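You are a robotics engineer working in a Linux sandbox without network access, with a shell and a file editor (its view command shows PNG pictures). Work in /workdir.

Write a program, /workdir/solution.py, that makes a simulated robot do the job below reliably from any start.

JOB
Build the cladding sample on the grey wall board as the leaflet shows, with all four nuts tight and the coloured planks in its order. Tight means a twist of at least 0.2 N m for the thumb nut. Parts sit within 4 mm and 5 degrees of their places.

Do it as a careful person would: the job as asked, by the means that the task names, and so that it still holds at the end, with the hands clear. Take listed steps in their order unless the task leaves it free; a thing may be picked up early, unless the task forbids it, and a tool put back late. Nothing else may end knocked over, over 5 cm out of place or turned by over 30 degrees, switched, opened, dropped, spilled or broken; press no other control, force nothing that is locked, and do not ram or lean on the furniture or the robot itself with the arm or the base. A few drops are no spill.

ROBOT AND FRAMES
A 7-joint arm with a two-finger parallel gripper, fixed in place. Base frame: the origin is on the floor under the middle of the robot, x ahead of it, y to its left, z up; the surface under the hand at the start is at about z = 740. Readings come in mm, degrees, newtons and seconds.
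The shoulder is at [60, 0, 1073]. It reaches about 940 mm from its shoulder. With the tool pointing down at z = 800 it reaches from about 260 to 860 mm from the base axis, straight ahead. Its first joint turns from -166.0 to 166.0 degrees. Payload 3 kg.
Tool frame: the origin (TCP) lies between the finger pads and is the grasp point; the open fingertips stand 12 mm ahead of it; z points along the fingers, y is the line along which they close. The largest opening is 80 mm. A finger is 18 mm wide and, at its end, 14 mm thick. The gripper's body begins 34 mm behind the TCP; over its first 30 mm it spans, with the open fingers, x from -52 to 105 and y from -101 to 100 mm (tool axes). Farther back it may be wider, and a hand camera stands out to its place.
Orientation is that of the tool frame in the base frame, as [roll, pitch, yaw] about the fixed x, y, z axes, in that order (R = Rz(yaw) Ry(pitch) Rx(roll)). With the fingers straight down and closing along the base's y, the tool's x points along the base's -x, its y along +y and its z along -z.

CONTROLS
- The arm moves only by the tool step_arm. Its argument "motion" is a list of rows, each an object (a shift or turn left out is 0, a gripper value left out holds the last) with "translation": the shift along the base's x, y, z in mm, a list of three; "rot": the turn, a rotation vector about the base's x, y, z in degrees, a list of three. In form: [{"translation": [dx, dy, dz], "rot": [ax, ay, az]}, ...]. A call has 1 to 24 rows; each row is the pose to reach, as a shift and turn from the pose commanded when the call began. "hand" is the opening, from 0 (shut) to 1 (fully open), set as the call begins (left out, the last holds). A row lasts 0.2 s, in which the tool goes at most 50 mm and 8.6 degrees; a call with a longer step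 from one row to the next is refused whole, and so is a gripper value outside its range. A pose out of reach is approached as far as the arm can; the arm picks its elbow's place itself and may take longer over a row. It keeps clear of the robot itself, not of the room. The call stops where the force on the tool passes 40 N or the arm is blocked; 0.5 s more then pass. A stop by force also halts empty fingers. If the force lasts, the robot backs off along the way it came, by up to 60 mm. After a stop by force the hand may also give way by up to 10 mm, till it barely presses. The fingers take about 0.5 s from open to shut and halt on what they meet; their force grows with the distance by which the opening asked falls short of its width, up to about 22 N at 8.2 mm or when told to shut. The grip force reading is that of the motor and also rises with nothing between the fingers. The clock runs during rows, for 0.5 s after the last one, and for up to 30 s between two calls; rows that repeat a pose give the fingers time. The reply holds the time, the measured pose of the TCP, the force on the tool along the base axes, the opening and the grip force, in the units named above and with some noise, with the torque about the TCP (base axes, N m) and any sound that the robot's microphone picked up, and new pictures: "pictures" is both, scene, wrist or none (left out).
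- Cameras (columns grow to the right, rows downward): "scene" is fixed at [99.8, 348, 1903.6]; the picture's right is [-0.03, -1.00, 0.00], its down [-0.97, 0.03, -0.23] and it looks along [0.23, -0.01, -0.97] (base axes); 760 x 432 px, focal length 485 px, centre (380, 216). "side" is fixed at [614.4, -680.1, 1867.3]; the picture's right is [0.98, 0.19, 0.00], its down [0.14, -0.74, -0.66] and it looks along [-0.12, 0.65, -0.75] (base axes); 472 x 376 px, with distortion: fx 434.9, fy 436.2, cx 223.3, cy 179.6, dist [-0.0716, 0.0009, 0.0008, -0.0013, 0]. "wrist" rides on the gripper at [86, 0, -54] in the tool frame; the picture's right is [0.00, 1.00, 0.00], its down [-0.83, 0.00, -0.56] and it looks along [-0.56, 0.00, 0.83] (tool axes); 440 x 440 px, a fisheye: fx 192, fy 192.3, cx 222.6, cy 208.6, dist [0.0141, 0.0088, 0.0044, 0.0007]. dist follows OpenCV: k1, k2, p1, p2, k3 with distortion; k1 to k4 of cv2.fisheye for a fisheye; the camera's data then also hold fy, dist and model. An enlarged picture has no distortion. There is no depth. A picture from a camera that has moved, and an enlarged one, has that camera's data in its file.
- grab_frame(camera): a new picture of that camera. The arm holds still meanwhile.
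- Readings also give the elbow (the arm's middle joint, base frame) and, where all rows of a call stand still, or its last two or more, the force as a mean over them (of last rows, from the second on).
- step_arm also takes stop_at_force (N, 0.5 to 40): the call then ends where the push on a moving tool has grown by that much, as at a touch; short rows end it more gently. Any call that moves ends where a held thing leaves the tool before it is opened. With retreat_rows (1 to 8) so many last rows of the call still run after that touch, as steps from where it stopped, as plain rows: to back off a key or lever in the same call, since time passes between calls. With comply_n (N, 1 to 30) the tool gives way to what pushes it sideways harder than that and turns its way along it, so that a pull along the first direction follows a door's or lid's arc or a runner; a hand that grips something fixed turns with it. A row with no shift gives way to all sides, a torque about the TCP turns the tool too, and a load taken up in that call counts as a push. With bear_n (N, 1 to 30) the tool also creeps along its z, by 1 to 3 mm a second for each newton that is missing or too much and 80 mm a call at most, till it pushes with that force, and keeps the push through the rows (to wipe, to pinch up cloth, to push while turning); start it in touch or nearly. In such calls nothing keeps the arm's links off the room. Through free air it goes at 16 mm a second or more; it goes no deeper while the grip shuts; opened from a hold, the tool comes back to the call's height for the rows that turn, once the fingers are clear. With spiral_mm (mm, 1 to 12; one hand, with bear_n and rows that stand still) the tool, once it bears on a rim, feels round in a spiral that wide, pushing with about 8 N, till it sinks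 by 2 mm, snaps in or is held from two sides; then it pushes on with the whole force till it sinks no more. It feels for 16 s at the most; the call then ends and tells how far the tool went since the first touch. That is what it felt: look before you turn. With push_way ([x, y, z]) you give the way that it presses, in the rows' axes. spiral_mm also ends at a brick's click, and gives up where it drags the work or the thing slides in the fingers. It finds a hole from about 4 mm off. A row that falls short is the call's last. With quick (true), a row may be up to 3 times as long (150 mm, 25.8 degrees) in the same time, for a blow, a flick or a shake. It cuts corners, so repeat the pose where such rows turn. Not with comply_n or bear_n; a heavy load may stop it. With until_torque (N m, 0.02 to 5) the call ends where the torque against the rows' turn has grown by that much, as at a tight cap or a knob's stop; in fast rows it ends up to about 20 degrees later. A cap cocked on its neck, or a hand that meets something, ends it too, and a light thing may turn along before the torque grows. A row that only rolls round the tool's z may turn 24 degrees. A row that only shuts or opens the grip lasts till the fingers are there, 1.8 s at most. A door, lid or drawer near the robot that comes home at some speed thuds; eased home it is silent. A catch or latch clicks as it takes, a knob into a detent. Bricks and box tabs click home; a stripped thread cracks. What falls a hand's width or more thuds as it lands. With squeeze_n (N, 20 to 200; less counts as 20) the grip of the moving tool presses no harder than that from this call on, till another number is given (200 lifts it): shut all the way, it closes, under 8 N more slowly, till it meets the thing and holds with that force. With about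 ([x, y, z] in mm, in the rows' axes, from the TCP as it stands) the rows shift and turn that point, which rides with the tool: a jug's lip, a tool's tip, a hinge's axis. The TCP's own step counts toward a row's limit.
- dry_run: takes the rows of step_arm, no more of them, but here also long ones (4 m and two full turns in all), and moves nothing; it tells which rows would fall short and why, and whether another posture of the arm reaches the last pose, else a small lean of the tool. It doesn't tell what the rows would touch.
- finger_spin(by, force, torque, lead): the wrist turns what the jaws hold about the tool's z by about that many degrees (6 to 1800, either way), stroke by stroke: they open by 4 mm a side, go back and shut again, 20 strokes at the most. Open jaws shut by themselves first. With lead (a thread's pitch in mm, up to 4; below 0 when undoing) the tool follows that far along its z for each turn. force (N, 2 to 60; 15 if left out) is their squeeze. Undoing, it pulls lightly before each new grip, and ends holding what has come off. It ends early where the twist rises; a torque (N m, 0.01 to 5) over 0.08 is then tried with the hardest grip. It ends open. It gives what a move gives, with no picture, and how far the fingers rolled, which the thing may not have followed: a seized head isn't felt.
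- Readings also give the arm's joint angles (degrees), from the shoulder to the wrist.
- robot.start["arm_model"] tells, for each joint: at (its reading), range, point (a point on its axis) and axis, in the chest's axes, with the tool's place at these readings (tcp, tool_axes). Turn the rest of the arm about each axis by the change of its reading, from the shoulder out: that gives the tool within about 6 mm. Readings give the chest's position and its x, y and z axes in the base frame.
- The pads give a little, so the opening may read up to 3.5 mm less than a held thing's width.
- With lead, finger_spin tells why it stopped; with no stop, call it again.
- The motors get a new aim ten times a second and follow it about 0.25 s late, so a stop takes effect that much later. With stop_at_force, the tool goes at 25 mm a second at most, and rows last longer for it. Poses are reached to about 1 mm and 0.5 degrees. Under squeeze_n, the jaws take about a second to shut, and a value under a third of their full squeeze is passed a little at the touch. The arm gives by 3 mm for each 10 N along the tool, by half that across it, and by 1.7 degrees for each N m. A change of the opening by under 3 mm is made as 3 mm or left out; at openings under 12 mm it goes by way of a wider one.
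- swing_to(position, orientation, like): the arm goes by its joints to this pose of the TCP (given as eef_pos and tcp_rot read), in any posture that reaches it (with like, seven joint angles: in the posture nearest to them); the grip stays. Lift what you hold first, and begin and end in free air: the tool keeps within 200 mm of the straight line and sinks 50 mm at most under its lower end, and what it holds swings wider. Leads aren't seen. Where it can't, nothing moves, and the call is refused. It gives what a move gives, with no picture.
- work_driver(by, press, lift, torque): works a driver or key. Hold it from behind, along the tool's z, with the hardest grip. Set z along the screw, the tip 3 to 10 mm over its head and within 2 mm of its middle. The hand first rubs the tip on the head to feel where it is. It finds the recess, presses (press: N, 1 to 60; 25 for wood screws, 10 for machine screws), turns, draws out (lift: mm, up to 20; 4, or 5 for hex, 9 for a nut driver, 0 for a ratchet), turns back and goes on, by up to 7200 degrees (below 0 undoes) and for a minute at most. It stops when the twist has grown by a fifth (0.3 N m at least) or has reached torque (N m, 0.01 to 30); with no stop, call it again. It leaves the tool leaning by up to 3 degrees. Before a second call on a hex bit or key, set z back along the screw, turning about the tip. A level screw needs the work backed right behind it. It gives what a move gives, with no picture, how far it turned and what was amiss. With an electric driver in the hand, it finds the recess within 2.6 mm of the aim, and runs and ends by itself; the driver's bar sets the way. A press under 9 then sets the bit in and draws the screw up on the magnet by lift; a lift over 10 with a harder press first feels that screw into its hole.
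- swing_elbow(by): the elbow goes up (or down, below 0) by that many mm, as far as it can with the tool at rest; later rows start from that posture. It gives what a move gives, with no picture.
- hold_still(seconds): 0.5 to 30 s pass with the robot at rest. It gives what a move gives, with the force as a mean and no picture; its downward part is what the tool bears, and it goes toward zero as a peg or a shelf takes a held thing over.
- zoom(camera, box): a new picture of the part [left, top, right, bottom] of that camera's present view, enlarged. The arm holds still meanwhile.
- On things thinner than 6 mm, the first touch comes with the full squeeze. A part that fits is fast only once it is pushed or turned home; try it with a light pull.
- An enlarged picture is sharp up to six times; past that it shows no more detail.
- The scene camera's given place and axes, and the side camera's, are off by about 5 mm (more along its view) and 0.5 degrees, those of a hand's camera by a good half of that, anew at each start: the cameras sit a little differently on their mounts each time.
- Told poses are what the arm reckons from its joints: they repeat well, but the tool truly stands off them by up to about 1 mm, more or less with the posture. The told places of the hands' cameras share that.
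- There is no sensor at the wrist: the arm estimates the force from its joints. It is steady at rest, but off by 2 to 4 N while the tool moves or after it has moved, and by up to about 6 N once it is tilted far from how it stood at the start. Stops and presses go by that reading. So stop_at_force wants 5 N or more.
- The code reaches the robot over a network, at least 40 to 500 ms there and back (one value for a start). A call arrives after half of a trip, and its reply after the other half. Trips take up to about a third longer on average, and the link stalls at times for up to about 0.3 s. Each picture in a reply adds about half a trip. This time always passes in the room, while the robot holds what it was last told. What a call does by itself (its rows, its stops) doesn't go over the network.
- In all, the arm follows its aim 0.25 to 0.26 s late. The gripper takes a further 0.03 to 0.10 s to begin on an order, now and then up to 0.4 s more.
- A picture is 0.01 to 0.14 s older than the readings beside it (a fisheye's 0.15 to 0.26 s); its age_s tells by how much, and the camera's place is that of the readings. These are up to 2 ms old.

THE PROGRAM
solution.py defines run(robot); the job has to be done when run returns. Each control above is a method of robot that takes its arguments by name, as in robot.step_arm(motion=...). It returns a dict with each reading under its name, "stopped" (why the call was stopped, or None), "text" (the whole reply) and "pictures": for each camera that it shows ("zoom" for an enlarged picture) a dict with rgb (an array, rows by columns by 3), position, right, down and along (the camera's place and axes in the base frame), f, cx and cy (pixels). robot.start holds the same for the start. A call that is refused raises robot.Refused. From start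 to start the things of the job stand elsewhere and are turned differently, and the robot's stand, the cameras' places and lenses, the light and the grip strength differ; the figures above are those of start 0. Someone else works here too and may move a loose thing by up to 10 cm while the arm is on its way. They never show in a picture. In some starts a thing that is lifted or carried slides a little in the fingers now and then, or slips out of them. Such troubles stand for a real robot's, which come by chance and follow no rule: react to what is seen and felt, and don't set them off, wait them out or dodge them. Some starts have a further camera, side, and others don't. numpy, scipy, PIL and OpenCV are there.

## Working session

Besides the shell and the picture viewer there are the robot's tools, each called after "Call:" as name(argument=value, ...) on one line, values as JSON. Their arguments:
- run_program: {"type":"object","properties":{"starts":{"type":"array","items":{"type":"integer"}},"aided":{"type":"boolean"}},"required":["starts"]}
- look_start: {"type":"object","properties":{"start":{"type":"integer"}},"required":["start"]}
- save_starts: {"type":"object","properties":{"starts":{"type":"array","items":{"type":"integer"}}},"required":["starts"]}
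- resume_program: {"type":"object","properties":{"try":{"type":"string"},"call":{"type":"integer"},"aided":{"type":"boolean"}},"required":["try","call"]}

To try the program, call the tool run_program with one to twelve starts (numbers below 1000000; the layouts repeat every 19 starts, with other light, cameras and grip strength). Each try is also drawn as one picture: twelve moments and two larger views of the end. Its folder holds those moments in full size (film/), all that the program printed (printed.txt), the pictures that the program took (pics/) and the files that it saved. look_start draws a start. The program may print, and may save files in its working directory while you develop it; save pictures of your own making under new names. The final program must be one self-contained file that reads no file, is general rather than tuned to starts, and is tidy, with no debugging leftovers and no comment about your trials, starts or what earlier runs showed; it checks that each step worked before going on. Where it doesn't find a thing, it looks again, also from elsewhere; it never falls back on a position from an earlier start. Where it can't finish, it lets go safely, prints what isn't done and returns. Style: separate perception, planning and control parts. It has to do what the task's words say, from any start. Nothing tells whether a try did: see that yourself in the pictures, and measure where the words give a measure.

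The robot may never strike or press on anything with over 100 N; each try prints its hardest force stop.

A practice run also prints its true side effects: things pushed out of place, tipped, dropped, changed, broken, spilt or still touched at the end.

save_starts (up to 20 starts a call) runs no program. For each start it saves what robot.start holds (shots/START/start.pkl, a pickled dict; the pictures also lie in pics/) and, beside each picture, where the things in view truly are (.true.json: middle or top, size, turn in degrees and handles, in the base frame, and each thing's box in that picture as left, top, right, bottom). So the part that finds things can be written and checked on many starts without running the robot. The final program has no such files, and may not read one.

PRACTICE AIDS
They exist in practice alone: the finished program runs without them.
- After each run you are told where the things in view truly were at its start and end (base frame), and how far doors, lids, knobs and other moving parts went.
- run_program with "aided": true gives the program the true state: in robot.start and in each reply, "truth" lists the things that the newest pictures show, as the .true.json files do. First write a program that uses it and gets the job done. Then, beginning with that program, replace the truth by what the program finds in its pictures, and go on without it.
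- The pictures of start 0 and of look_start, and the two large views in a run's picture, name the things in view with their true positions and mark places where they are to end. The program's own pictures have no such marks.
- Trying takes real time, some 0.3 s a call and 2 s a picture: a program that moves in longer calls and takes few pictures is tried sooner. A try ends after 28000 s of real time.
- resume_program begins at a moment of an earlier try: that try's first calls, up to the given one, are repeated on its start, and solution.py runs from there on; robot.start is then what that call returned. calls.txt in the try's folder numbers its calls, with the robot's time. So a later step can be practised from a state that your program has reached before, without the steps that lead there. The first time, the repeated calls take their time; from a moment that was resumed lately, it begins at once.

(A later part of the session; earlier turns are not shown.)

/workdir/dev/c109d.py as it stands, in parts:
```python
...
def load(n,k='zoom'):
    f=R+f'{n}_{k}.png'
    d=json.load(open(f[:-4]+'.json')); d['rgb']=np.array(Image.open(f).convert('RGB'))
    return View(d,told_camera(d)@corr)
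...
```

Call:
run_program(starts=[110,111,112,113,114,115,116,117,118,119,120,121])

```text
start 110: the program ran to its end; ended at 1609 s after 992 calls; force stops 0; side effects: none; picture: runs/050_start110/film.png
truly, at the start (base frame, mm): wall board middle [443.0, 366.0, 767.0], turned -43.0 degrees; thermal pad middle [125.0, 442.0, 745.0], turned -40.0 degrees; wall bracket middle [-5.0, 517.0, 764.0], turned -150.0 degrees; thermal pad middle [269.0, 692.0, 745.0], turned 117.0 degrees; wall bracket middle [103.0, 539.0, 764.0], turned -59.0 degrees; thermal pad middle [301.0, 608.0, 745.0], turned -142.0 degrees; wall bracket middle [95.0, 654.0, 764.0], turned 105.0 degrees; thermal pad middle [203.0, 578.0, 745.0], turned -165.0 degrees; wall bracket middle [253.0, 802.0, 764.0], turned -122.0 degrees; insulation slab middle [867.0, 50.0, 760.0], turned 37.0 degrees; carrier rail middle [279.0, 467.0, 752.0], turned 45.0 degrees; carrier rail middle [573.0, 217.0, 752.0], turned 47.0 degrees; white plank middle [682.0, 87.0, 750.0], turned -45.0 degrees; green plank middle [558.0, -14.0, 750.0], turned -43.0 degrees; red plank middle [844.0, 320.0, 750.0], turned 127.0 degrees; black plank middle [582.0, 72.0, 750.0], turned -50.0 degrees
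truly, at the end (base frame, mm): wall board middle [444.0, 365.0, 767.0], turned -43.0 degrees; thermal pad middle [439.0, 492.0, 765.0], turned -43.0 degrees; wall bracket middle [327.0, 371.0, 794.0], turned 137.0 degrees; thermal pad middle [571.0, 369.0, 765.0], turned -43.0 degrees; wall bracket middle [429.0, 481.0, 794.0], turned -44.0 degrees; thermal pad middle [450.0, 238.0, 765.0], turned 137.0 degrees; wall bracket middle [459.0, 249.0, 794.0], turned 138.0 degrees; thermal pad middle [318.0, 361.0, 765.0], turned 137.0 degrees; wall bracket middle [561.0, 359.0, 794.0], turned -43.0 degrees; insulation slab middle [445.0, 365.0, 780.0], turned 137.0 degrees; carrier rail middle [475.0, 399.0, 822.0], turned 137.0 degrees; carrier rail middle [414.0, 333.0, 822.0], turned 137.0 degrees; white plank middle [370.0, 433.0, 830.0], turned -133.0 degrees; green plank middle [419.0, 389.0, 830.0], turned 47.0 degrees; red plank middle [468.0, 344.0, 830.0], turned -133.0 degrees; black plank middle [517.0, 299.0, 830.0], turned 47.0 degrees

start 111: the program ran to its end; ended at 220 s after 117 calls; force stops 0; side effects: none; picture: runs/050_start111/film.png
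truly, at the start (base frame, mm): wall board middle [517.0, 349.0, 767.0], turned -45.0 degrees; thermal pad middle [227.0, 428.0, 745.0], turned -43.0 degrees; wall bracket middle [88.0, 558.0, 764.0], turned 94.0 degrees; thermal pad middle [164.0, 464.0, 745.0], turned 148.0 degrees; wall bracket middle [295.0, 613.0, 764.0], turned -48.0 degrees; thermal pad middle [280.0, 497.0, 745.0], turned -35.0 degrees; wall bracket middle [190.0, 696.0, 764.0], turned -4.0 degrees; thermal pad middle [434.0, 656.0, 745.0], turned 109.0 degrees; wall bracket middle [371.0, 788.0, 764.0], turned -174.0 degrees; insulation slab middle [814.0, -11.0, 760.0], turned 43.0 degrees; carrier rail middle [338.0, 451.0, 752.0], turned 44.0 degrees; carrier rail middle [624.0, 199.0, 752.0], turned 43.0 degrees; white plank middle [714.0, 130.0, 750.0], turned -34.0 degrees; green plank middle [584.0, 4.0, 750.0], turned -65.0 degrees; red plank middle [861.0, 240.0, 750.0], turned -105.0 degrees; black plank middle [671.0, 59.0, 750.0], turned -42.0 degrees
truly, at the end (base frame, mm): wall board middle [517.0, 349.0, 767.0], turned -45.0 degrees; thermal pad middle [644.0, 347.0, 765.0], turned -45.0 degrees; wall bracket middle [88.0, 558.0, 764.0], turned 94.0 degrees; thermal pad middle [391.0, 350.0, 765.0], turned 135.0 degrees; wall bracket middle [295.0, 613.0, 764.0], turned -48.0 degrees; thermal pad middle [518.0, 475.0, 765.0], turned -45.0 degrees; wall bracket middle [190.0, 696.0, 764.0], turned -4.0 degrees; thermal pad middle [505.0, 714.0, 745.0], turned 112.0 degrees; wall bracket middle [371.0, 788.0, 764.0], turned -174.0 degrees; insulation slab middle [814.0, -11.0, 760.0], turned 43.0 degrees; carrier rail middle [338.0, 451.0, 752.0], turned 44.0 degrees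; carrier rail middle [624.0, 199.0, 752.0], turned 43.0 degrees; white plank middle [714.0, 130.0, 750.0], turned -34.0 degrees; green plank middle [584.0, 4.0, 750.0], turned -65.0 degrees; red plank middle [861.0, 240.0, 750.0], turned -105.0 degrees; black plank middle [671.0, 59.0, 750.0], turned -42.0 degrees
The job is not done: a pad lies where the hand cannot get at it. Not fitted: 1 x pad, 4 x bracket, 4 x thumb nut, 1 x slab, 2 x rail, 1 x white plank, 1 x green plank, 1 x red plank, 1 x black plank.

start 112: the program ran to its end; ended at 1792 s after 1000 calls; force stops 1, the hardest at 40 N; side effects: none; picture: runs/050_start112/film.png
truly, at the start (base frame, mm): wall board middle [462.0, 440.0, 767.0], turned -51.0 degrees; thermal pad middle [109.0, 457.0, 745.0], turned -58.0 degrees; wall bracket middle [59.0, 545.0, 764.0], turned 63.0 degrees; thermal pad middle [-55.0, 624.0, 745.0], turned -27.0 degrees; wall bracket middle [88.0, 649.0, 764.0], turned 12.0 degrees; thermal pad middle [230.0, 575.0, 745.0], turned -77.0 degrees; wall bracket middle [209.0, 688.0, 764.0], turned -50.0 degrees; thermal pad middle [321.0, 666.0, 745.0], turned 144.0 degrees; wall bracket middle [293.0, 824.0, 764.0], turned 176.0 degrees; insulation slab middle [797.0, 119.0, 760.0], turned 47.0 degrees; carrier rail middle [290.0, 536.0, 752.0], turned 45.0 degrees; carrier rail middle [558.0, 258.0, 752.0], turned 42.0 degrees; white plank middle [653.0, 197.0, 750.0], turned -42.0 degrees; green plank middle [526.0, 64.0, 750.0], turned -35.0 degrees; red plank middle [771.0, 334.0, 750.0], turned -47.0 degrees; black plank middle [599.0, 129.0, 750.0], turned -45.0 degrees
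truly, at the end (base frame, mm): wall board middle [462.0, 440.0, 767.0], turned -51.0 degrees; thermal pad middle [474.0, 566.0, 765.0], turned -51.0 degrees; wall bracket middle [347.0, 462.0, 794.0], turned 129.0 degrees; thermal pad middle [336.0, 454.0, 765.0], turned 129.0 degrees; wall bracket middle [463.0, 557.0, 794.0], turned -51.0 degrees; thermal pad middle [588.0, 427.0, 765.0], turned -51.0 degrees; wall bracket middle [577.0, 418.0, 794.0], turned -51.0 degrees; thermal pad middle [450.0, 314.0, 765.0], turned 129.0 degrees; wall bracket middle [461.0, 322.0, 794.0], turned 129.0 degrees; insulation slab middle [462.0, 441.0, 780.0], turned 129.0 degrees; carrier rail middle [427.0, 412.0, 822.0], turned -51.0 degrees; carrier rail middle [496.0, 469.0, 822.0], turned 129.0 degrees; white plank middle [399.0, 518.0, 830.0], turned -141.0 degrees; green plank middle [441.0, 467.0, 830.0], turned 39.0 degrees; red plank middle [482.0, 416.0, 830.0], turned 39.0 degrees; black plank middle [524.0, 364.0, 830.0], turned 39.0 degrees

start 113: the program ran to its end; ended at 2607 s after 1481 calls; force stops 1, the hardest at 40 N; side effects: none; picture: runs/050_start113/film.png
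truly, at the start (base frame, mm): wall board middle [715.0, 2.0, 767.0], turned -88.0 degrees; thermal pad middle [614.0, 346.0, 745.0], turned 87.0 degrees; wall bracket middle [516.0, 297.0, 764.0], turned 138.0 degrees; thermal pad middle [622.0, 269.0, 745.0], turned -87.0 degrees; wall bracket middle [538.0, 443.0, 764.0], turned 33.0 degrees; thermal pad middle [771.0, 251.0, 745.0], turned -95.0 degrees; wall bracket middle [742.0, 442.0, 764.0], turned 62.0 degrees; thermal pad middle [867.0, 336.0, 745.0], turned 123.0 degrees; wall bracket middle [768.0, 334.0, 764.0], turned 90.0 degrees; insulation slab middle [581.0, -494.0, 760.0], turned 159.0 degrees; carrier rail middle [678.0, 183.0, 752.0], turned 0.0 degrees; carrier rail middle [671.0, -203.0, 752.0], turned -8.0 degrees; white plank middle [720.0, -324.0, 750.0], turned -91.0 degrees; green plank middle [523.0, -327.0, 750.0], turned -81.0 degrees; red plank middle [826.0, -344.0, 750.0], turned -88.0 degrees; black plank middle [625.0, -329.0, 750.0], turned -84.0 degrees
truly, at the end (base frame, mm): wall board middle [715.0, 2.0, 767.0], turned -88.0 degrees; thermal pad middle [623.0, 88.0, 765.0], turned 92.0 degrees; wall bracket middle [636.0, 89.0, 794.0], turned 92.0 degrees; wall bracket middle [794.0, -85.0, 794.0], turned -88.0 degrees; thermal pad middle [807.0, -84.0, 765.0], turned -88.0 degrees; wall bracket middle [643.0, -91.0, 794.0], turned 92.0 degrees; thermal pad middle [630.0, -91.0, 765.0], turned 92.0 degrees; wall bracket middle [787.0, 94.0, 794.0], turned -88.0 degrees; insulation slab middle [716.0, 2.0, 780.0], turned -88.0 degrees; carrier rail middle [671.0, 0.0, 822.0], turned -87.0 degrees; carrier rail middle [761.0, 3.0, 822.0], turned 92.0 degrees; white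 plank middle [712.0, 101.0, 830.0], turned -178.0 degrees; green plank middle [716.0, 35.0, 830.0], turned 2.0 degrees; red plank middle [716.0, -31.0, 830.0], turned -178.0 degrees; black plank middle [533.0, -343.0, 750.0], turned -95.0 degrees; thumb nut middle [613.0, 88.0, 782.0], turned -44.0 degrees
The job is not done: a black plank could not be fitted. Not fitted: 1 x black plank.

start 114: the program ran to its end; ended at 1497 s after 744 calls; force stops 0; side effects: none; picture: runs/050_start114/film.png
truly, at the start (base frame, mm): wall board middle [454.0, 371.0, 767.0], turned -45.0 degrees; thermal pad middle [215.0, 516.0, 745.0], turned -14.0 degrees; wall bracket middle [127.0, 456.0, 764.0], turned -12.0 degrees; thermal pad middle [16.0, 616.0, 745.0], turned 151.0 degrees; wall bracket middle [332.0, 703.0, 764.0], turned -177.0 degrees; thermal pad middle [158.0, 725.0, 745.0], turned 119.0 degrees; wall bracket middle [91.0, 656.0, 764.0], turned 29.0 degrees; thermal pad middle [160.0, 585.0, 745.0], turned -117.0 degrees; wall bracket middle [268.0, 600.0, 764.0], turned 40.0 degrees; insulation slab middle [714.0, -63.0, 760.0], turned -116.0 degrees; carrier rail middle [257.0, 458.0, 752.0], turned 47.0 degrees; carrier rail middle [567.0, 203.0, 752.0], turned 48.0 degrees; white plank middle [655.0, 123.0, 750.0], turned -50.0 degrees; green plank middle [476.0, 20.0, 750.0], turned -52.0 degrees; red plank middle [734.0, 201.0, 750.0], turned 149.0 degrees; black plank middle [580.0, 60.0, 750.0], turned -41.0 degrees
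truly, at the end (base frame, mm): wall board middle [453.0, 370.0, 767.0], turned -45.0 degrees; thermal pad middle [453.0, 496.0, 765.0], turned -45.0 degrees; wall bracket middle [569.0, 359.0, 794.0], turned -45.0 degrees; thermal pad middle [579.0, 369.0, 765.0], turned -45.0 degrees; wall bracket middle [336.0, 381.0, 794.0], turned 135.0 degrees; thermal pad middle [453.0, 243.0, 765.0], turned 135.0 degrees; wall bracket middle [462.0, 253.0, 794.0], turned 134.0 degrees; thermal pad middle [326.0, 372.0, 765.0], turned 135.0 degrees; wall bracket middle [443.0, 487.0, 794.0], turned -46.0 degrees; insulation slab middle [453.0, 370.0, 780.0], turned -45.0 degrees; carrier rail middle [420.0, 338.0, 822.0], turned -45.0 degrees; carrier rail middle [484.0, 402.0, 822.0], turned 135.0 degrees; white plank middle [382.0, 441.0, 830.0], turned -135.0 degrees; green plank middle [429.0, 395.0, 830.0], turned 45.0 degrees; red plank middle [474.0, 347.0, 830.0], turned -135.0 degrees; black plank middle [521.0, 299.0, 830.0], turned 45.0 degrees

start 115: the program ran to its end; ended at 1731 s after 1050 calls; force stops 0; side effects: none; picture: runs/050_start115/film.png
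truly, at the start (base frame, mm): wall board middle [460.0, 444.0, 767.0], turned -52.0 degrees; thermal pad middle [324.0, 671.0, 745.0], turned -81.0 degrees; wall bracket middle [29.0, 645.0, 764.0], turned -6.0 degrees; thermal pad middle [69.0, 486.0, 745.0], turned 6.0 degrees; wall bracket middle [163.0, 551.0, 764.0], turned -135.0 degrees; thermal pad middle [104.0, 727.0, 745.0], turned 157.0 degrees; wall bracket middle [178.0, 636.0, 764.0], turned -158.0 degrees; thermal pad middle [418.0, 763.0, 745.0], turned -145.0 degrees; wall bracket middle [304.0, 837.0, 764.0], turned 81.0 degrees; insulation slab middle [754.0, 66.0, 760.0], turned 35.0 degrees; carrier rail middle [279.0, 538.0, 752.0], turned 45.0 degrees; carrier rail middle [535.0, 244.0, 752.0], turned 46.0 degrees; white plank middle [657.0, 189.0, 750.0], turned -47.0 degrees; green plank middle [535.0, 94.0, 750.0], turned -49.0 degrees; red plank middle [771.0, 291.0, 750.0], turned -11.0 degrees; black plank middle [611.0, 124.0, 750.0], turned -43.0 degrees
truly, at the end (base frame, mm): wall board middle [460.0, 443.0, 767.0], turned -52.0 degrees; thermal pad middle [475.0, 569.0, 765.0], turned -52.0 degrees; wall bracket middle [574.0, 417.0, 794.0], turned -53.0 degrees; thermal pad middle [585.0, 427.0, 765.0], turned -52.0 degrees; wall bracket middle [455.0, 326.0, 794.0], turned 127.0 degrees; thermal pad middle [335.0, 460.0, 765.0], turned 128.0 degrees; wall bracket middle [345.0, 468.0, 794.0], turned 128.0 degrees; thermal pad middle [444.0, 318.0, 765.0], turned 127.0 degrees; wall bracket middle [465.0, 560.0, 794.0], turned -52.0 degrees; insulation slab middle [460.0, 443.0, 780.0], turned 128.0 degrees; carrier rail middle [495.0, 471.0, 822.0], turned 128.0 degrees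; carrier rail middle [424.0, 416.0, 822.0], turned 128.0 degrees; white plank middle [398.0, 523.0, 830.0], turned -142.0 degrees; green plank middle [439.0, 470.0, 830.0], turned 37.0 degrees; red plank middle [479.0, 418.0, 830.0], turned 38.0 degrees; black plank middle [520.0, 365.0, 830.0], turned 37.0 degrees

start 116: the program ran to its end; ended at 1648 s after 826 calls; force stops 0; side effects: none; picture: runs/050_start116/film.png
truly, at the start (base frame, mm): wall board middle [474.0, 389.0, 767.0], turned -43.0 degrees; thermal pad middle [224.0, 311.0, 745.0], turned -119.0 degrees; wall bracket middle [73.0, 527.0, 764.0], turned 115.0 degrees; thermal pad middle [237.0, 546.0, 745.0], turned -57.0 degrees; wall bracket middle [311.0, 809.0, 764.0], turned 8.0 degrees; thermal pad middle [344.0, 614.0, 745.0], turned 147.0 degrees; wall bracket middle [153.0, 422.0, 764.0], turned 27.0 degrees; thermal pad middle [297.0, 687.0, 745.0], turned 173.0 degrees; wall bracket middle [162.0, 620.0, 764.0], turned -116.0 degrees; insulation slab middle [707.0, 13.0, 760.0], turned 44.0 degrees; carrier rail middle [335.0, 524.0, 752.0], turned 45.0 degrees; carrier rail middle [556.0, 205.0, 752.0], turned 43.0 degrees; white plank middle [636.0, 126.0, 750.0], turned -39.0 degrees; green plank middle [572.0, 51.0, 750.0], turned -47.0 degrees; red plank middle [829.0, 295.0, 750.0], turned 8.0 degrees; black plank middle [832.0, 11.0, 750.0], turned -144.0 degrees
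truly, at the end (base frame, mm): wall board middle [474.0, 388.0, 767.0], turned -43.0 degrees; thermal pad middle [348.0, 385.0, 765.0], turned 137.0 degrees; wall bracket middle [357.0, 395.0, 794.0], turned 137.0 degrees; thermal pad middle [469.0, 515.0, 765.0], turned -43.0 degrees; wall bracket middle [591.0, 382.0, 794.0], turned -43.0 degrees; thermal pad middle [600.0, 392.0, 765.0], turned -43.0 degrees; wall bracket middle [460.0, 506.0, 794.0], turned -43.0 degrees; thermal pad middle [479.0, 262.0, 765.0], turned 137.0 degrees; wall bracket middle [488.0, 272.0, 794.0], turned 137.0 degrees; insulation slab middle [474.0, 389.0, 780.0], turned 137.0 degrees; carrier rail middle [444.0, 356.0, 822.0], turned -43.0 degrees; carrier rail middle [505.0, 422.0, 822.0], turned 137.0 degrees; white plank middle [402.0, 458.0, 830.0], turned -133.0 degrees; green plank middle [450.0, 413.0, 830.0], turned 47.0 degrees; red plank middle [498.0, 368.0, 830.0], turned -133.0 degrees; black plank middle [547.0, 321.0, 830.0], turned -132.0 degrees

start 117: the program ran to its end; ended at 1404 s after 913 calls; force stops 0; side effects: none; picture: runs/050_start117/film.png
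truly, at the start (base frame, mm): wall board middle [438.0, 436.0, 767.0], turned -42.0 degrees; thermal pad middle [99.0, 471.0, 745.0], turned -44.0 degrees; wall bracket middle [87.0, 586.0, 764.0], turned 58.0 degrees; thermal pad middle [381.0, 793.0, 745.0], turned -120.0 degrees; wall bracket middle [165.0, 831.0, 764.0], turned -78.0 degrees; thermal pad middle [255.0, 599.0, 745.0], turned -53.0 degrees; wall bracket middle [182.0, 543.0, 764.0], turned -41.0 degrees; thermal pad middle [244.0, 773.0, 745.0], turned 35.0 degrees; wall bracket middle [127.0, 689.0, 764.0], turned 0.0 degrees; insulation slab middle [774.0, 76.0, 760.0], turned -160.0 degrees; carrier rail middle [279.0, 538.0, 752.0], turned 45.0 degrees; carrier rail middle [590.0, 293.0, 752.0], turned 41.0 degrees; white plank middle [656.0, 197.0, 750.0], turned -45.0 degrees; green plank middle [499.0, 98.0, 750.0], turned -53.0 degrees; red plank middle [832.0, 354.0, 750.0], turned -137.0 degrees; black plank middle [595.0, 137.0, 750.0], turned -45.0 degrees
truly, at the end (base frame, mm): wall board middle [439.0, 435.0, 767.0], turned -42.0 degrees; thermal pad middle [565.0, 442.0, 765.0], turned -42.0 degrees; wall bracket middle [557.0, 431.0, 794.0], turned -42.0 degrees; thermal pad middle [313.0, 428.0, 765.0], turned 138.0 degrees; wall bracket middle [457.0, 319.0, 794.0], turned 138.0 degrees; thermal pad middle [447.0, 309.0, 765.0], turned 138.0 degrees; wall bracket middle [422.0, 551.0, 794.0], turned -42.0 degrees; thermal pad middle [431.0, 561.0, 765.0], turned -42.0 degrees; wall bracket middle [322.0, 438.0, 794.0], turned 138.0 degrees; insulation slab middle [439.0, 435.0, 780.0], turned -41.0 degrees; carrier rail middle [469.0, 469.0, 822.0], turned 138.0 degrees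; carrier rail middle [409.0, 401.0, 822.0], turned 138.0 degrees; white plank middle [364.0, 501.0, 830.0], turned -132.0 degrees; green plank middle [414.0, 458.0, 830.0], turned 48.0 degrees; red plank middle [462.0, 413.0, 830.0], turned -132.0 degrees; black plank middle [512.0, 369.0, 830.0], turned 49.0 degrees

start 118: the program ran to its end; ended at 1459 s after 847 calls; force stops 0; side effects: none; picture: runs/050_start118/film.png
truly, at the start (base frame, mm): wall board middle [436.0, 406.0, 767.0], turned -42.0 degrees; thermal pad middle [164.0, 515.0, 745.0], turned 103.0 degrees; wall bracket middle [56.0, 511.0, 764.0], turned -125.0 degrees; thermal pad middle [243.0, 600.0, 745.0], turned 151.0 degrees; wall bracket middle [114.0, 682.0, 764.0], turned 44.0 degrees; thermal pad middle [316.0, 671.0, 745.0], turned 50.0 degrees; wall bracket middle [166.0, 784.0, 764.0], turned -112.0 degrees; thermal pad middle [212.0, 691.0, 745.0], turned 49.0 degrees; wall bracket middle [387.0, 813.0, 764.0], turned -145.0 degrees; insulation slab middle [732.0, 37.0, 760.0], turned -132.0 degrees; carrier rail middle [314.0, 553.0, 752.0], turned 48.0 degrees; carrier rail middle [554.0, 264.0, 752.0], turned 45.0 degrees; white plank middle [860.0, 352.0, 750.0], turned -35.0 degrees; green plank middle [529.0, 38.0, 750.0], turned -44.0 degrees; red plank middle [735.0, 277.0, 750.0], turned -64.0 degrees; black plank middle [671.0, 127.0, 750.0], turned -105.0 degrees
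truly, at the end (base frame, mm): wall board middle [435.0, 406.0, 767.0], turned -43.0 degrees; thermal pad middle [429.0, 533.0, 765.0], turned -43.0 degrees; wall bracket middle [318.0, 412.0, 794.0], turned 137.0 degrees; thermal pad middle [309.0, 402.0, 765.0], turned 137.0 degrees; wall bracket middle [420.0, 523.0, 794.0], turned -43.0 degrees; thermal pad middle [562.0, 411.0, 765.0], turned -42.0 degrees; wall bracket middle [450.0, 289.0, 794.0], turned 138.0 degrees; thermal pad middle [441.0, 280.0, 765.0], turned 137.0 degrees; wall bracket middle [553.0, 401.0, 794.0], turned -42.0 degrees; insulation slab middle [435.0, 407.0, 780.0], turned -42.0 degrees; carrier rail middle [405.0, 373.0, 822.0], turned 137.0 degrees; carrier rail middle [465.0, 440.0, 822.0], turned 138.0 degrees; white plank middle [361.0, 474.0, 830.0], turned -132.0 degrees; green plank middle [410.0, 430.0, 830.0], turned 48.0 degrees; red plank middle [459.0, 385.0, 830.0], turned -132.0 degrees; black plank middle [507.0, 339.0, 830.0], turned -132.0 degrees

start 119: the program ran to its end; ended at 1656 s after 841 calls; force stops 0; side effects: none; picture: runs/050_start119/film.png
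truly, at the start (base frame, mm): wall board middle [573.0, 264.0, 767.0], turned -44.0 degrees; thermal pad middle [219.0, 565.0, 745.0], turned -5.0 degrees; wall bracket middle [264.0, 372.0, 764.0], turned -84.0 degrees; thermal pad middle [318.0, 480.0, 745.0], turned 86.0 degrees; wall bracket middle [99.0, 476.0, 764.0], turned -57.0 degrees; thermal pad middle [377.0, 431.0, 745.0], turned -47.0 degrees; wall bracket middle [522.0, 596.0, 764.0], turned 135.0 degrees; thermal pad middle [420.0, 726.0, 745.0], turned 34.0 degrees; wall bracket middle [392.0, 571.0, 764.0], turned 95.0 degrees; insulation slab middle [914.0, -33.0, 760.0], turned 37.0 degrees; carrier rail middle [442.0, 426.0, 752.0], turned 45.0 degrees; carrier rail middle [692.0, 118.0, 752.0], turned 46.0 degrees; white plank middle [789.0, 60.0, 750.0], turned -40.0 degrees; green plank middle [677.0, -92.0, 750.0], turned -81.0 degrees; red plank middle [913.0, 161.0, 750.0], turned -128.0 degrees; black plank middle [747.0, -2.0, 750.0], turned -47.0 degrees
truly, at the end (base frame, mm): wall board middle [572.0, 264.0, 767.0], turned -44.0 degrees; thermal pad middle [698.0, 266.0, 765.0], turned -44.0 degrees; wall bracket middle [454.0, 272.0, 794.0], turned 136.0 degrees; thermal pad middle [568.0, 391.0, 765.0], turned -44.0 degrees; wall bracket middle [689.0, 256.0, 794.0], turned -44.0 degrees; thermal pad middle [445.0, 262.0, 765.0], turned 136.0 degrees; wall bracket middle [559.0, 381.0, 794.0], turned -44.0 degrees; thermal pad middle [576.0, 137.0, 765.0], turned 136.0 degrees; wall bracket middle [585.0, 148.0, 794.0], turned 138.0 degrees; insulation slab middle [572.0, 264.0, 780.0], turned -44.0 degrees; carrier rail middle [540.0, 232.0, 822.0], turned -43.0 degrees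; carrier rail middle [602.0, 297.0, 822.0], turned 136.0 degrees; white plank middle [499.0, 334.0, 830.0], turned -134.0 degrees; green plank middle [546.0, 288.0, 830.0], turned 46.0 degrees; red plank middle [594.0, 242.0, 830.0], turned -134.0 degrees; black plank middle [643.0, 196.0, 830.0], turned -134.0 degrees

start 120: the program ran to its end; ended at 1314 s after 786 calls; force stops 0; side effects: none; picture: runs/050_start120/film.png
truly, at the start (base frame, mm): wall board middle [436.0, 344.0, 767.0], turned -43.0 degrees; thermal pad middle [189.0, 320.0, 745.0], turned 23.0 degrees; wall bracket middle [12.0, 513.0, 764.0], turned -173.0 degrees; thermal pad middle [91.0, 659.0, 745.0], turned 147.0 degrees; wall bracket middle [127.0, 496.0, 764.0], turned 146.0 degrees; thermal pad middle [316.0, 657.0, 745.0], turned -80.0 degrees; wall bracket middle [250.0, 563.0, 764.0], turned 177.0 degrees; thermal pad middle [230.0, 714.0, 745.0], turned -64.0 degrees; wall bracket middle [429.0, 717.0, 764.0], turned -37.0 degrees; insulation slab middle [725.0, -54.0, 760.0], turned -125.0 degrees; carrier rail middle [301.0, 471.0, 752.0], turned 47.0 degrees; carrier rail middle [572.0, 209.0, 752.0], turned 49.0 degrees; white plank middle [663.0, 111.0, 750.0], turned -56.0 degrees; green plank middle [477.0, 26.0, 750.0], turned -47.0 degrees; red plank middle [777.0, 228.0, 750.0], turned -133.0 degrees; black plank middle [610.0, 45.0, 750.0], turned -45.0 degrees
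truly, at the end (base frame, mm): wall board middle [435.0, 343.0, 767.0], turned -43.0 degrees; thermal pad middle [439.0, 217.0, 765.0], turned 137.0 degrees; wall bracket middle [422.0, 459.0, 794.0], turned -44.0 degrees; thermal pad middle [562.0, 346.0, 765.0], turned -44.0 degrees; wall bracket middle [318.0, 350.0, 794.0], turned 137.0 degrees; thermal pad middle [309.0, 340.0, 765.0], turned 137.0 degrees; wall bracket middle [449.0, 227.0, 794.0], turned 137.0 degrees; thermal pad middle [431.0, 470.0, 765.0], turned -43.0 degrees; wall bracket middle [553.0, 336.0, 794.0], turned -44.0 degrees; insulation slab middle [435.0, 343.0, 780.0], turned -43.0 degrees; carrier rail middle [404.0, 311.0, 822.0], turned 137.0 degrees; carrier rail middle [466.0, 376.0, 822.0], turned 137.0 degrees; white plank middle [363.0, 412.0, 830.0], turned -133.0 degrees; green plank middle [411.0, 367.0, 830.0], turned 47.0 degrees; red plank middle [458.0, 321.0, 830.0], turned -133.0 degrees; black plank middle [507.0, 276.0, 830.0], turned 48.0 degrees

start 121: the program ran to its end; ended at 1454 s after 903 calls; force stops 0; side effects: none; picture: runs/050_start121/film.png
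truly, at the start (base frame, mm): wall board middle [471.0, 421.0, 767.0], turned -46.0 degrees; thermal pad middle [145.0, 467.0, 745.0], turned 173.0 degrees; wall bracket middle [58.0, 535.0, 764.0], turned 161.0 degrees; thermal pad middle [-13.0, 603.0, 745.0], turned -79.0 degrees; wall bracket middle [113.0, 646.0, 764.0], turned -84.0 degrees; thermal pad middle [177.0, 562.0, 745.0], turned -51.0 degrees; wall bracket middle [199.0, 711.0, 764.0], turned 43.0 degrees; thermal pad middle [206.0, 820.0, 745.0], turned 150.0 degrees; wall bracket middle [314.0, 642.0, 764.0], turned -126.0 degrees; insulation slab middle [681.0, 53.0, 760.0], turned 45.0 degrees; carrier rail middle [304.0, 515.0, 752.0], turned 48.0 degrees; carrier rail middle [598.0, 292.0, 752.0], turned -136.0 degrees; white plank middle [825.0, 348.0, 750.0], turned 131.0 degrees; green plank middle [755.0, -3.0, 750.0], turned 38.0 degrees; red plank middle [745.0, 265.0, 750.0], turned -46.0 degrees; black plank middle [446.0, 117.0, 750.0], turned -45.0 degrees
truly, at the end (base frame, mm): wall board middle [470.0, 420.0, 767.0], turned -46.0 degrees; thermal pad middle [468.0, 293.0, 765.0], turned 134.0 degrees; wall bracket middle [353.0, 433.0, 794.0], turned 134.0 degrees; thermal pad middle [343.0, 422.0, 765.0], turned 134.0 degrees; wall bracket middle [461.0, 537.0, 794.0], turned -46.0 degrees; thermal pad middle [596.0, 417.0, 765.0], turned -46.0 degrees; wall bracket middle [586.0, 407.0, 794.0], turned -46.0 degrees; thermal pad middle [471.0, 546.0, 765.0], turned -46.0 degrees; wall bracket middle [478.0, 302.0, 794.0], turned 134.0 degrees; insulation slab middle [469.0, 419.0, 780.0], turned 134.0 degrees; carrier rail middle [437.0, 388.0, 822.0], turned -46.0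 degrees; carrier rail middle [502.0, 451.0, 822.0], turned -46.0 degrees; white plank middle [400.0, 491.0, 830.0], turned 44.0 degrees; green plank middle [445.0, 444.0, 830.0], turned 44.0 degrees; red plank middle [492.0, 397.0, 830.0], turned -136.0 degrees; black plank middle [538.0, 349.0, 830.0], turned 45.0 degrees
```

View /workdir/runs/050_start113/film.png

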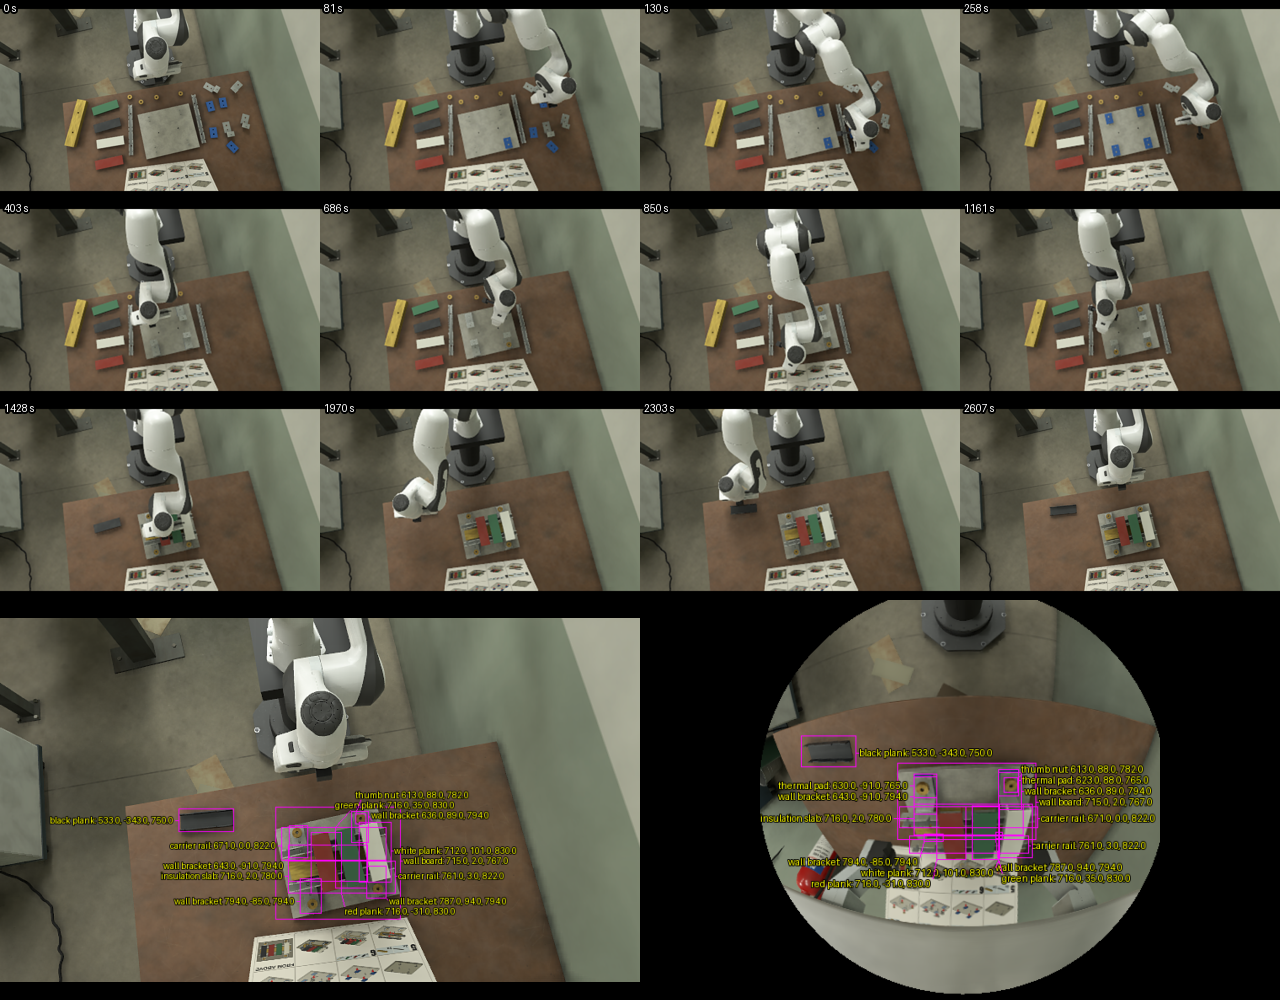

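View /workdir/runs/050_start111/film.png

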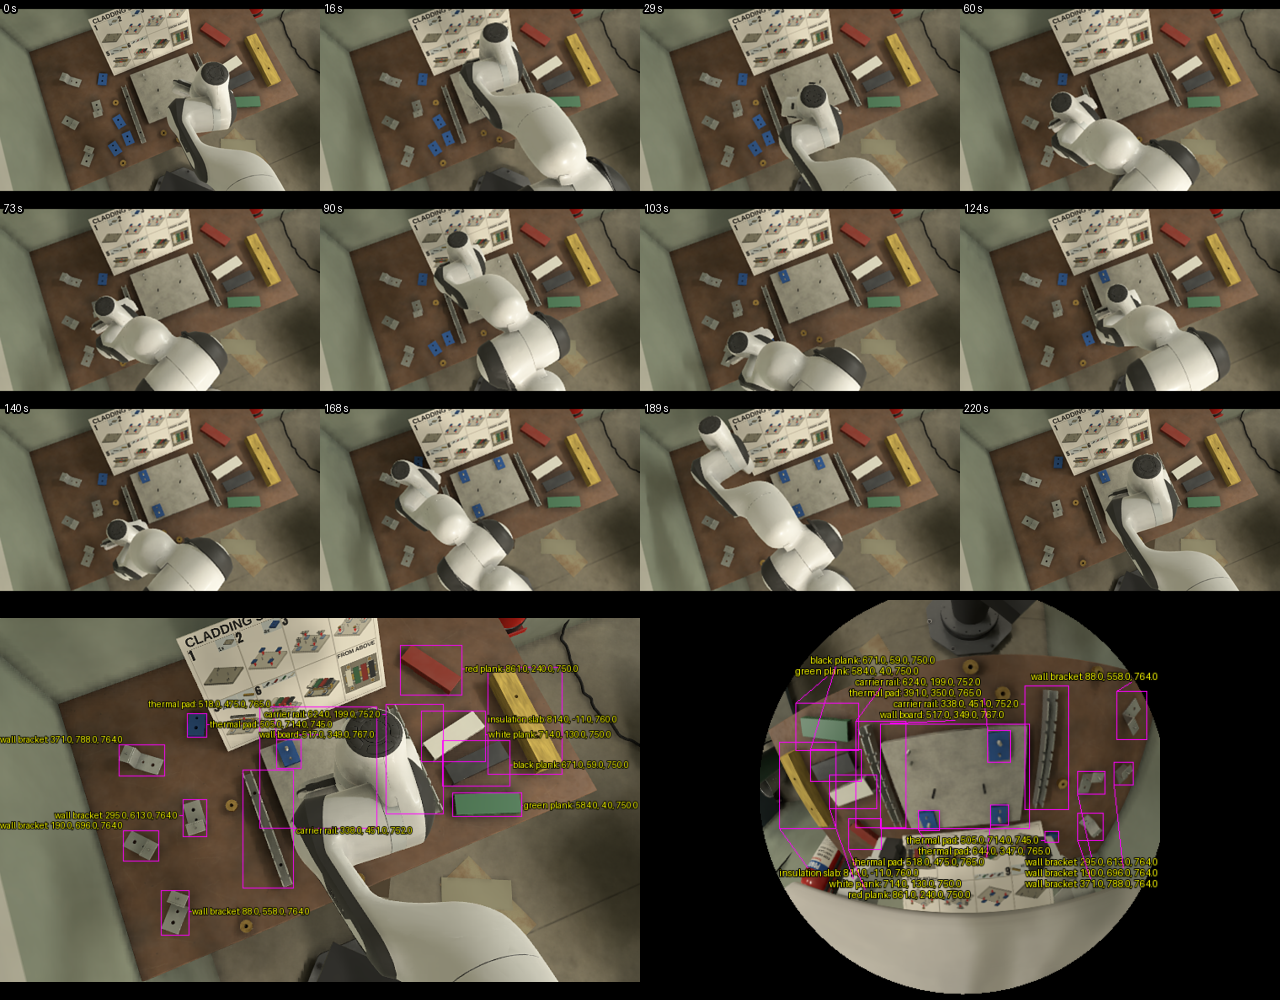

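```bash
cd /workdir; cmp solution.py dev/solution_050.py; ls runs/050_start113/pics | wc -l; ls runs/050_start113/pics | tail -12; tail -150 runs/050_start113/calls.txt | awk '{printf "%s:%s:%s  ", $1,$2,$4} END{print ""}'; ls runs/050_start111/pics | tail; cat dev/zs.py
```

```text
748
976_zoom.json
976_zoom.png
978_wrist.json
978_wrist.png
979_zoom.json
979_zoom.png
983_wrist.json
983_wrist.png
984_zoom.json
984_zoom.png
988_zoom.json
988_zoom.png
1332:2296.5:step_arm  1333:2301.9:step_arm  1334:2303.2:step_arm  1335:2304.6:step_arm  1336:2307.6:step_arm  1337:2307.7:grab_frame  1338:2313.9:step_arm  1339:2314.0:grab_frame  1340:2314.2:zoom  1341:2317.2:step_arm  1342:2318.5:swing_to  1343:2318.6:grab_frame  1344:2318.8:zoom  1345:2323.6:step_arm  1346:2323.7:grab_frame  1347:2323.9:zoom  1348:2326.4:step_arm  1349:2327.8:swing_to  1350:2327.9:grab_frame  1351:2328.1:zoom  1352:2340.5:step_arm  1353:2340.6:zoom  1354:2341.7:step_arm  1355:2344.9:step_arm  1356:2347.7:step_arm  1357:2348.9:step_arm  1358:2354.3:step_arm  1359:2355.5:step_arm  1360:2356.9:step_arm  1361:2360.1:step_arm  1362:2360.2:grab_frame  1363:2366.5:step_arm  1364:2367.9:swing_to  1365:2368.0:grab_frame  1366:2368.1:zoom  1367:2371.0:step_arm  1368:2371.1:grab_frame  1369:2371.3:zoom  1370:2376.3:step_arm  1371:2376.4:grab_frame  1372:2376.6:zoom  1373:2379.1:step_arm  1374:2379.2:grab_frame  1375:2379.4:zoom  1376:2391.8:step_arm  1377:2391.9:zoom  1378:2393.1:step_arm  1379:2396.3:step_arm  1380:2398.7:step_arm  1381:2400.0:step_arm  1382:2405.4:step_arm  1383:2406.6:step_arm  1384:2408.0:step_arm  1385:2411.1:step_arm  1386:2411.2:grab_frame  1387:2418.1:step_arm  1388:2418.2:grab_frame  1389:2418.3:zoom  1390:2421.4:step_arm  1391:2422.8:swing_to  1392:2422.9:grab_frame  1393:2423.1:zoom  1394:2427.9:step_arm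  1395:2430.0:swing_to  1396:2430.1:grab_frame  1397:2430.2:zoom  1398:2432.7:step_arm  1399:2432.8:grab_frame  1400:2433.0:zoom  1401:2445.3:step_arm  1402:2445.4:zoom  1403:2446.5:step_arm  1404:2449.7:step_arm  1405:2452.2:step_arm  1406:2453.5:step_arm  1407:2458.9:step_arm  1408:2460.1:step_arm  1409:2461.5:step_arm  1410:2464.6:step_arm  1411:2464.7:grab_frame  1412:2470.9:step_arm  1413:2472.2:swing_to  1414:2472.3:grab_frame  1415:2472.5:zoom  1416:2475.5:step_arm  1417:2475.6:grab_frame  1418:2475.8:zoom  1419:2480.9:step_arm  1420:2481.0:grab_frame  1421:2481.1:zoom  1422:2483.7:step_arm  1423:2483.8:grab_frame  1424:2483.9:zoom  1425:2496.7:step_arm  1426:2496.8:zoom  1427:2497.9:step_arm  1428:2500.9:step_arm  1429:2503.7:step_arm  1430:2505.0:step_arm  1431:2510.4:step_arm  1432:2511.6:step_arm  1433:2513.0:step_arm  1434:2516.0:step_arm  1435:2516.1:grab_frame  1436:2522.4:step_arm  1437:2522.5:grab_frame  1438:2522.7:zoom  1439:2525.7:step_arm  1440:2527.0:swing_to  1441:2527.1:grab_frame  1442:2527.3:zoom  1443:2532.1:step_arm  1444:2533.5:swing_to  1445:2533.6:grab_frame  1446:2533.7:zoom  1447:2536.2:step_arm  1448:2536.3:grab_frame  1449:2536.4:zoom  1450:2549.0:step_arm  1451:2549.1:zoom  1452:2550.2:step_arm  1453:2553.4:step_arm  1454:2556.2:step_arm  1455:2557.5:step_arm  1456:2562.8:step_arm  1457:2564.1:step_arm  1458:2565.4:step_arm  1459:2568.3:step_arm  1460:2568.4:grab_frame  1461:2574.7:step_arm  1462:2574.8:grab_frame  1463:2574.9:zoom  1464:2577.8:step_arm  1465:2579.0:swing_to  1466:2580.2:swing_to  1467:2580.3:grab_frame  1468:2580.5:zoom  1469:2585.3:step_arm  1470:2586.5:swing_to  1471:2587.7:swing_to  1472:2587.8:grab_frame  1473:2587.9:zoom  1474:2590.4:step_arm  1475:2590.5:grab_frame  1476:2590.7:zoom  1477:2599.8:step_arm  1478:2601.2:step_arm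  1479:2605.0:step_arm  1480:2606.2:swing_to  1481:2607.4:swing_to  
131_zoom.json
131_zoom.png
135_wrist.json
135_wrist.png
136_zoom.json
136_zoom.png
139_wrist.json
139_wrist.png
140_zoom.json
140_zoom.png
import glob,re,sys
from PIL import Image, ImageDraw
run,a,b=sys.argv[1],int(sys.argv[2]),int(sys.argv[3]); pat=sys.argv[4] if len(sys.argv)>4 else 'zoom'
num=lambda f:int(re.findall(r'/(\d+)_[a-z]+\.png',f)[0])
fs=sorted((f for f in glob.glob(f'runs/{run}/pics/*_{pat}.png') if a<=num(f)<=b),key=num)
print(len(fs))
W=200;C=8
sheet=Image.new('RGB',(W*C,W*((len(fs)+C-1)//C)))
for i,f in enumerate(fs):
    im=Image.open(f).convert('RGB'); im.thumbnail((W,W)); d=ImageDraw.Draw(im); d.text((3,3),f.split('/')[-1],fill=(255,255,0))
    sheet.paste(im,((i%C)*W,(i//C)*W))
sheet.save('/tmp/zs.png')
```

```bash
cd /workdir; awk '$2>1420 && $2<1800 {printf "%s:%s:%s  ", $1,$2,substr($4,1,4)} END{print ""}' runs/050_start113/calls.txt; ls runs/050_start113/pics | sed 's/_.*//' | sort -n | uniq | tail -3; python3 - <<'E'
import glob,re,json
from PIL import Image, ImageDraw
num=lambda f:int(re.findall(r'/(\d+)_[a-z]+\.png',f)[0])
fs=sorted(glob.glob('runs/050_start113/pics/*_zoom.png'),key=num)
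print(len(fs),[num(f) for f in fs][-130:])
print(json.load(open(fs[-1][:-4]+'.json')))
E
```

```text
873:1422.0:step  874:1423.6:step  875:1425.0:step  876:1426.0:step  877:1426.1:zoom  878:1428.4:step  879:1431.3:step  880:1432.5:step  881:1434.1:step  882:1435.3:step  883:1436.7:step  884:1436.8:zoom  885:1440.1:step  886:1440.2:grab  887:1440.5:zoom  888:1443.6:step  889:1444.7:swin  890:1445.8:swin  891:1445.9:grab  892:1446.0:zoom  893:1450.9:step  894:1452.1:swin  895:1453.3:swin  896:1453.4:grab  897:1453.5:zoom  898:1456.0:step  899:1456.2:grab  900:1456.3:zoom  901:1461.0:step  902:1463.9:step  903:1465.3:step  904:1466.7:step  905:1468.0:swin  906:1468.1:grab  907:1473.3:step  908:1473.4:grab  909:1473.6:zoom  910:1476.5:step  911:1476.6:grab  912:1476.7:zoom  913:1481.8:step  914:1481.9:grab  915:1482.1:zoom  916:1484.5:step  917:1485.6:swin  918:1486.8:swin  919:1486.9:grab  920:1487.0:zoom  921:1497.5:step  922:1498.6:swin  923:1499.7:swin  924:1499.8:zoom  925:1501.5:step  926:1504.3:step  927:1506.2:step  928:1507.6:step  929:1508.6:step  930:1510.8:step  931:1511.6:step  932:1513.0:step  933:1514.0:step  934:1517.2:step  935:1517.3:zoom  936:1518.5:step  937:1520.8:step  938:1522.2:step  939:1523.5:step  940:1524.9:step  941:1525.0:grab  942:1525.4:zoom  943:1526.6:step  944:1526.8:grab  945:1527.2:zoom  946:1528.4:step  947:1531.2:step  948:1533.0:step  949:1534.4:step  950:1535.6:step  951:1536.6:step  952:1539.8:step  953:1539.9:zoom  954:1542.3:step  955:1545.1:step  956:1546.3:step  957:1547.5:step  958:1548.9:step  959:1549.0:zoom  960:1552.6:step  961:1553.6:swin  962:1554.7:swin  963:1554.8:grab  964:1555.2:zoom  965:1556.4:step  966:1559.2:step  967:1561.0:step  968:1562.4:step  969:1563.6:step  970:1564.6:step  971:1566.2:step  972:1567.4:step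  973:1568.8:step  974:1571.6:step  975:1572.0:grab  976:1579.1:step  977:1579.2:grab  978:1579.4:zoom  979:1583.0:step  980:1583.1:grab  981:1583.3:zoom  982:1588.2:step  983:1589.5:swin  984:1589.7:grab  985:1589.8:zoom  986:1592.3:step  987:1592.4:grab  988:1592.6:zoom  989:1603.5:step  990:1603.6:zoom  991:1604.7:step  992:1607.7:step  993:1610.3:step  994:1611.6:step  995:1617.0:step  996:1618.2:step  997:1619.6:step  998:1622.4:step  999:1622.6:grab  1000:1628.8:step  1001:1630.0:swin  1002:1630.1:grab  1003:1630.3:zoom  1004:1633.4:step  1005:1633.5:grab  1006:1633.6:zoom  1007:1638.5:step  1008:1638.6:grab  1009:1638.8:zoom  1010:1641.3:step  1011:1641.5:grab  1012:1641.6:zoom  1013:1654.5:step  1014:1654.6:zoom  1015:1655.7:step  1016:1658.7:step  1017:1661.4:step  1018:1662.7:step  1019:1668.1:step  1020:1669.3:step  1021:1670.7:step  1022:1673.5:step  1023:1673.6:grab  1024:1680.2:step  1025:1680.3:grab  1026:1680.4:zoom  1027:1683.5:step  1028:1684.8:swin  1029:1684.9:grab  1030:1685.1:zoom  1031:1689.9:step  1032:1691.3:swin  1033:1691.4:grab  1034:1691.6:zoom  1035:1694.0:step  1036:1694.1:grab  1037:1694.3:zoom  1038:1706.6:step  1039:1706.7:zoom  1040:1707.8:step  1041:1711.0:step  1042:1713.7:step  1043:1715.0:step  1044:1720.4:step  1045:1721.6:step  1046:1723.0:step  1047:1725.8:step  1048:1726.0:grab  1049:1732.5:step  1050:1732.6:grab  1051:1732.8:zoom  1052:1735.8:step  1053:1737.0:swin  1054:1738.2:swin  1055:1738.3:grab  1056:1738.5:zoom  1057:1743.3:step  1058:1744.7:swin  1059:1744.8:grab  1060:1745.0:zoom  1061:1747.4:step  1062:1747.6:grab  1063:1747.7:zoom  1064:1759.7:step  1065:1759.8:zoom  1066:1761.0:step  1067:1764.0:step  1068:1766.8:step  1069:1768.1:step  1070:1773.5:step  1071:1774.7:step  1072:1776.1:step  1073:1778.9:step  1074:1779.0:grab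  1075:1785.5:step  1076:1785.6:grab  1077:1785.8:zoom  1078:1788.9:step  1079:1790.0:swin  1080:1791.2:swin  1081:1791.3:grab  1082:1791.5:zoom  1083:1796.7:step  1084:1797.9:swin  1085:1799.0:swin  1086:1799.1:grab  1087:1799.3:zoom  
1548
1550
1551
210 [853, 860, 865, 875, 882, 885, 894, 900, 912, 915, 920, 923, 926, 934, 940, 948, 951, 956, 961, 964, 973, 976, 979, 984, 988, 1000, 1007, 1010, 1018, 1024, 1029, 1043, 1046, 1051, 1054, 1056, 1069, 1072, 1075, 1078, 1080, 1093, 1097, 1101, 1104, 1106, 1118, 1123, 1127, 1130, 1132, 1145, 1150, 1155, 1158, 1160, 1173, 1176, 1179, 1182, 1185, 1197, 1202, 1207, 1210, 1212, 1225, 1228, 1231, 1236, 1241, 1253, 1257, 1262, 1265, 1267, 1280, 1283, 1286, 1291, 1296, 1308, 1312, 1317, 1320, 1322, 1335, 1338, 1341, 1345, 1349, 1362, 1366, 1371, 1374, 1376, 1389, 1392, 1395, 1398, 1400, 1413, 1417, 1420, 1424, 1426, 1439, 1442, 1445, 1448, 1450, 1462, 1466, 1471, 1474, 1476, 1489, 1492, 1495, 1498, 1500, 1512, 1516, 1520, 1523, 1525, 1538, 1543, 1548, 1551]
{'position': [603.7, -413.0, 984.7], 'right': [-0.9012, -0.4334, -0.0009], 'down': [-0.3587, 0.7447, 0.5629], 'along': [-0.2432, 0.5076, -0.8266], 'f': 258.6, 'cx': 205.5, 'cy': 358.5, 'age_s': 0.177}
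```

```bash
cd /workdir; python3 dev/zs.py 050_start113 934 1135
```

```text
38
```

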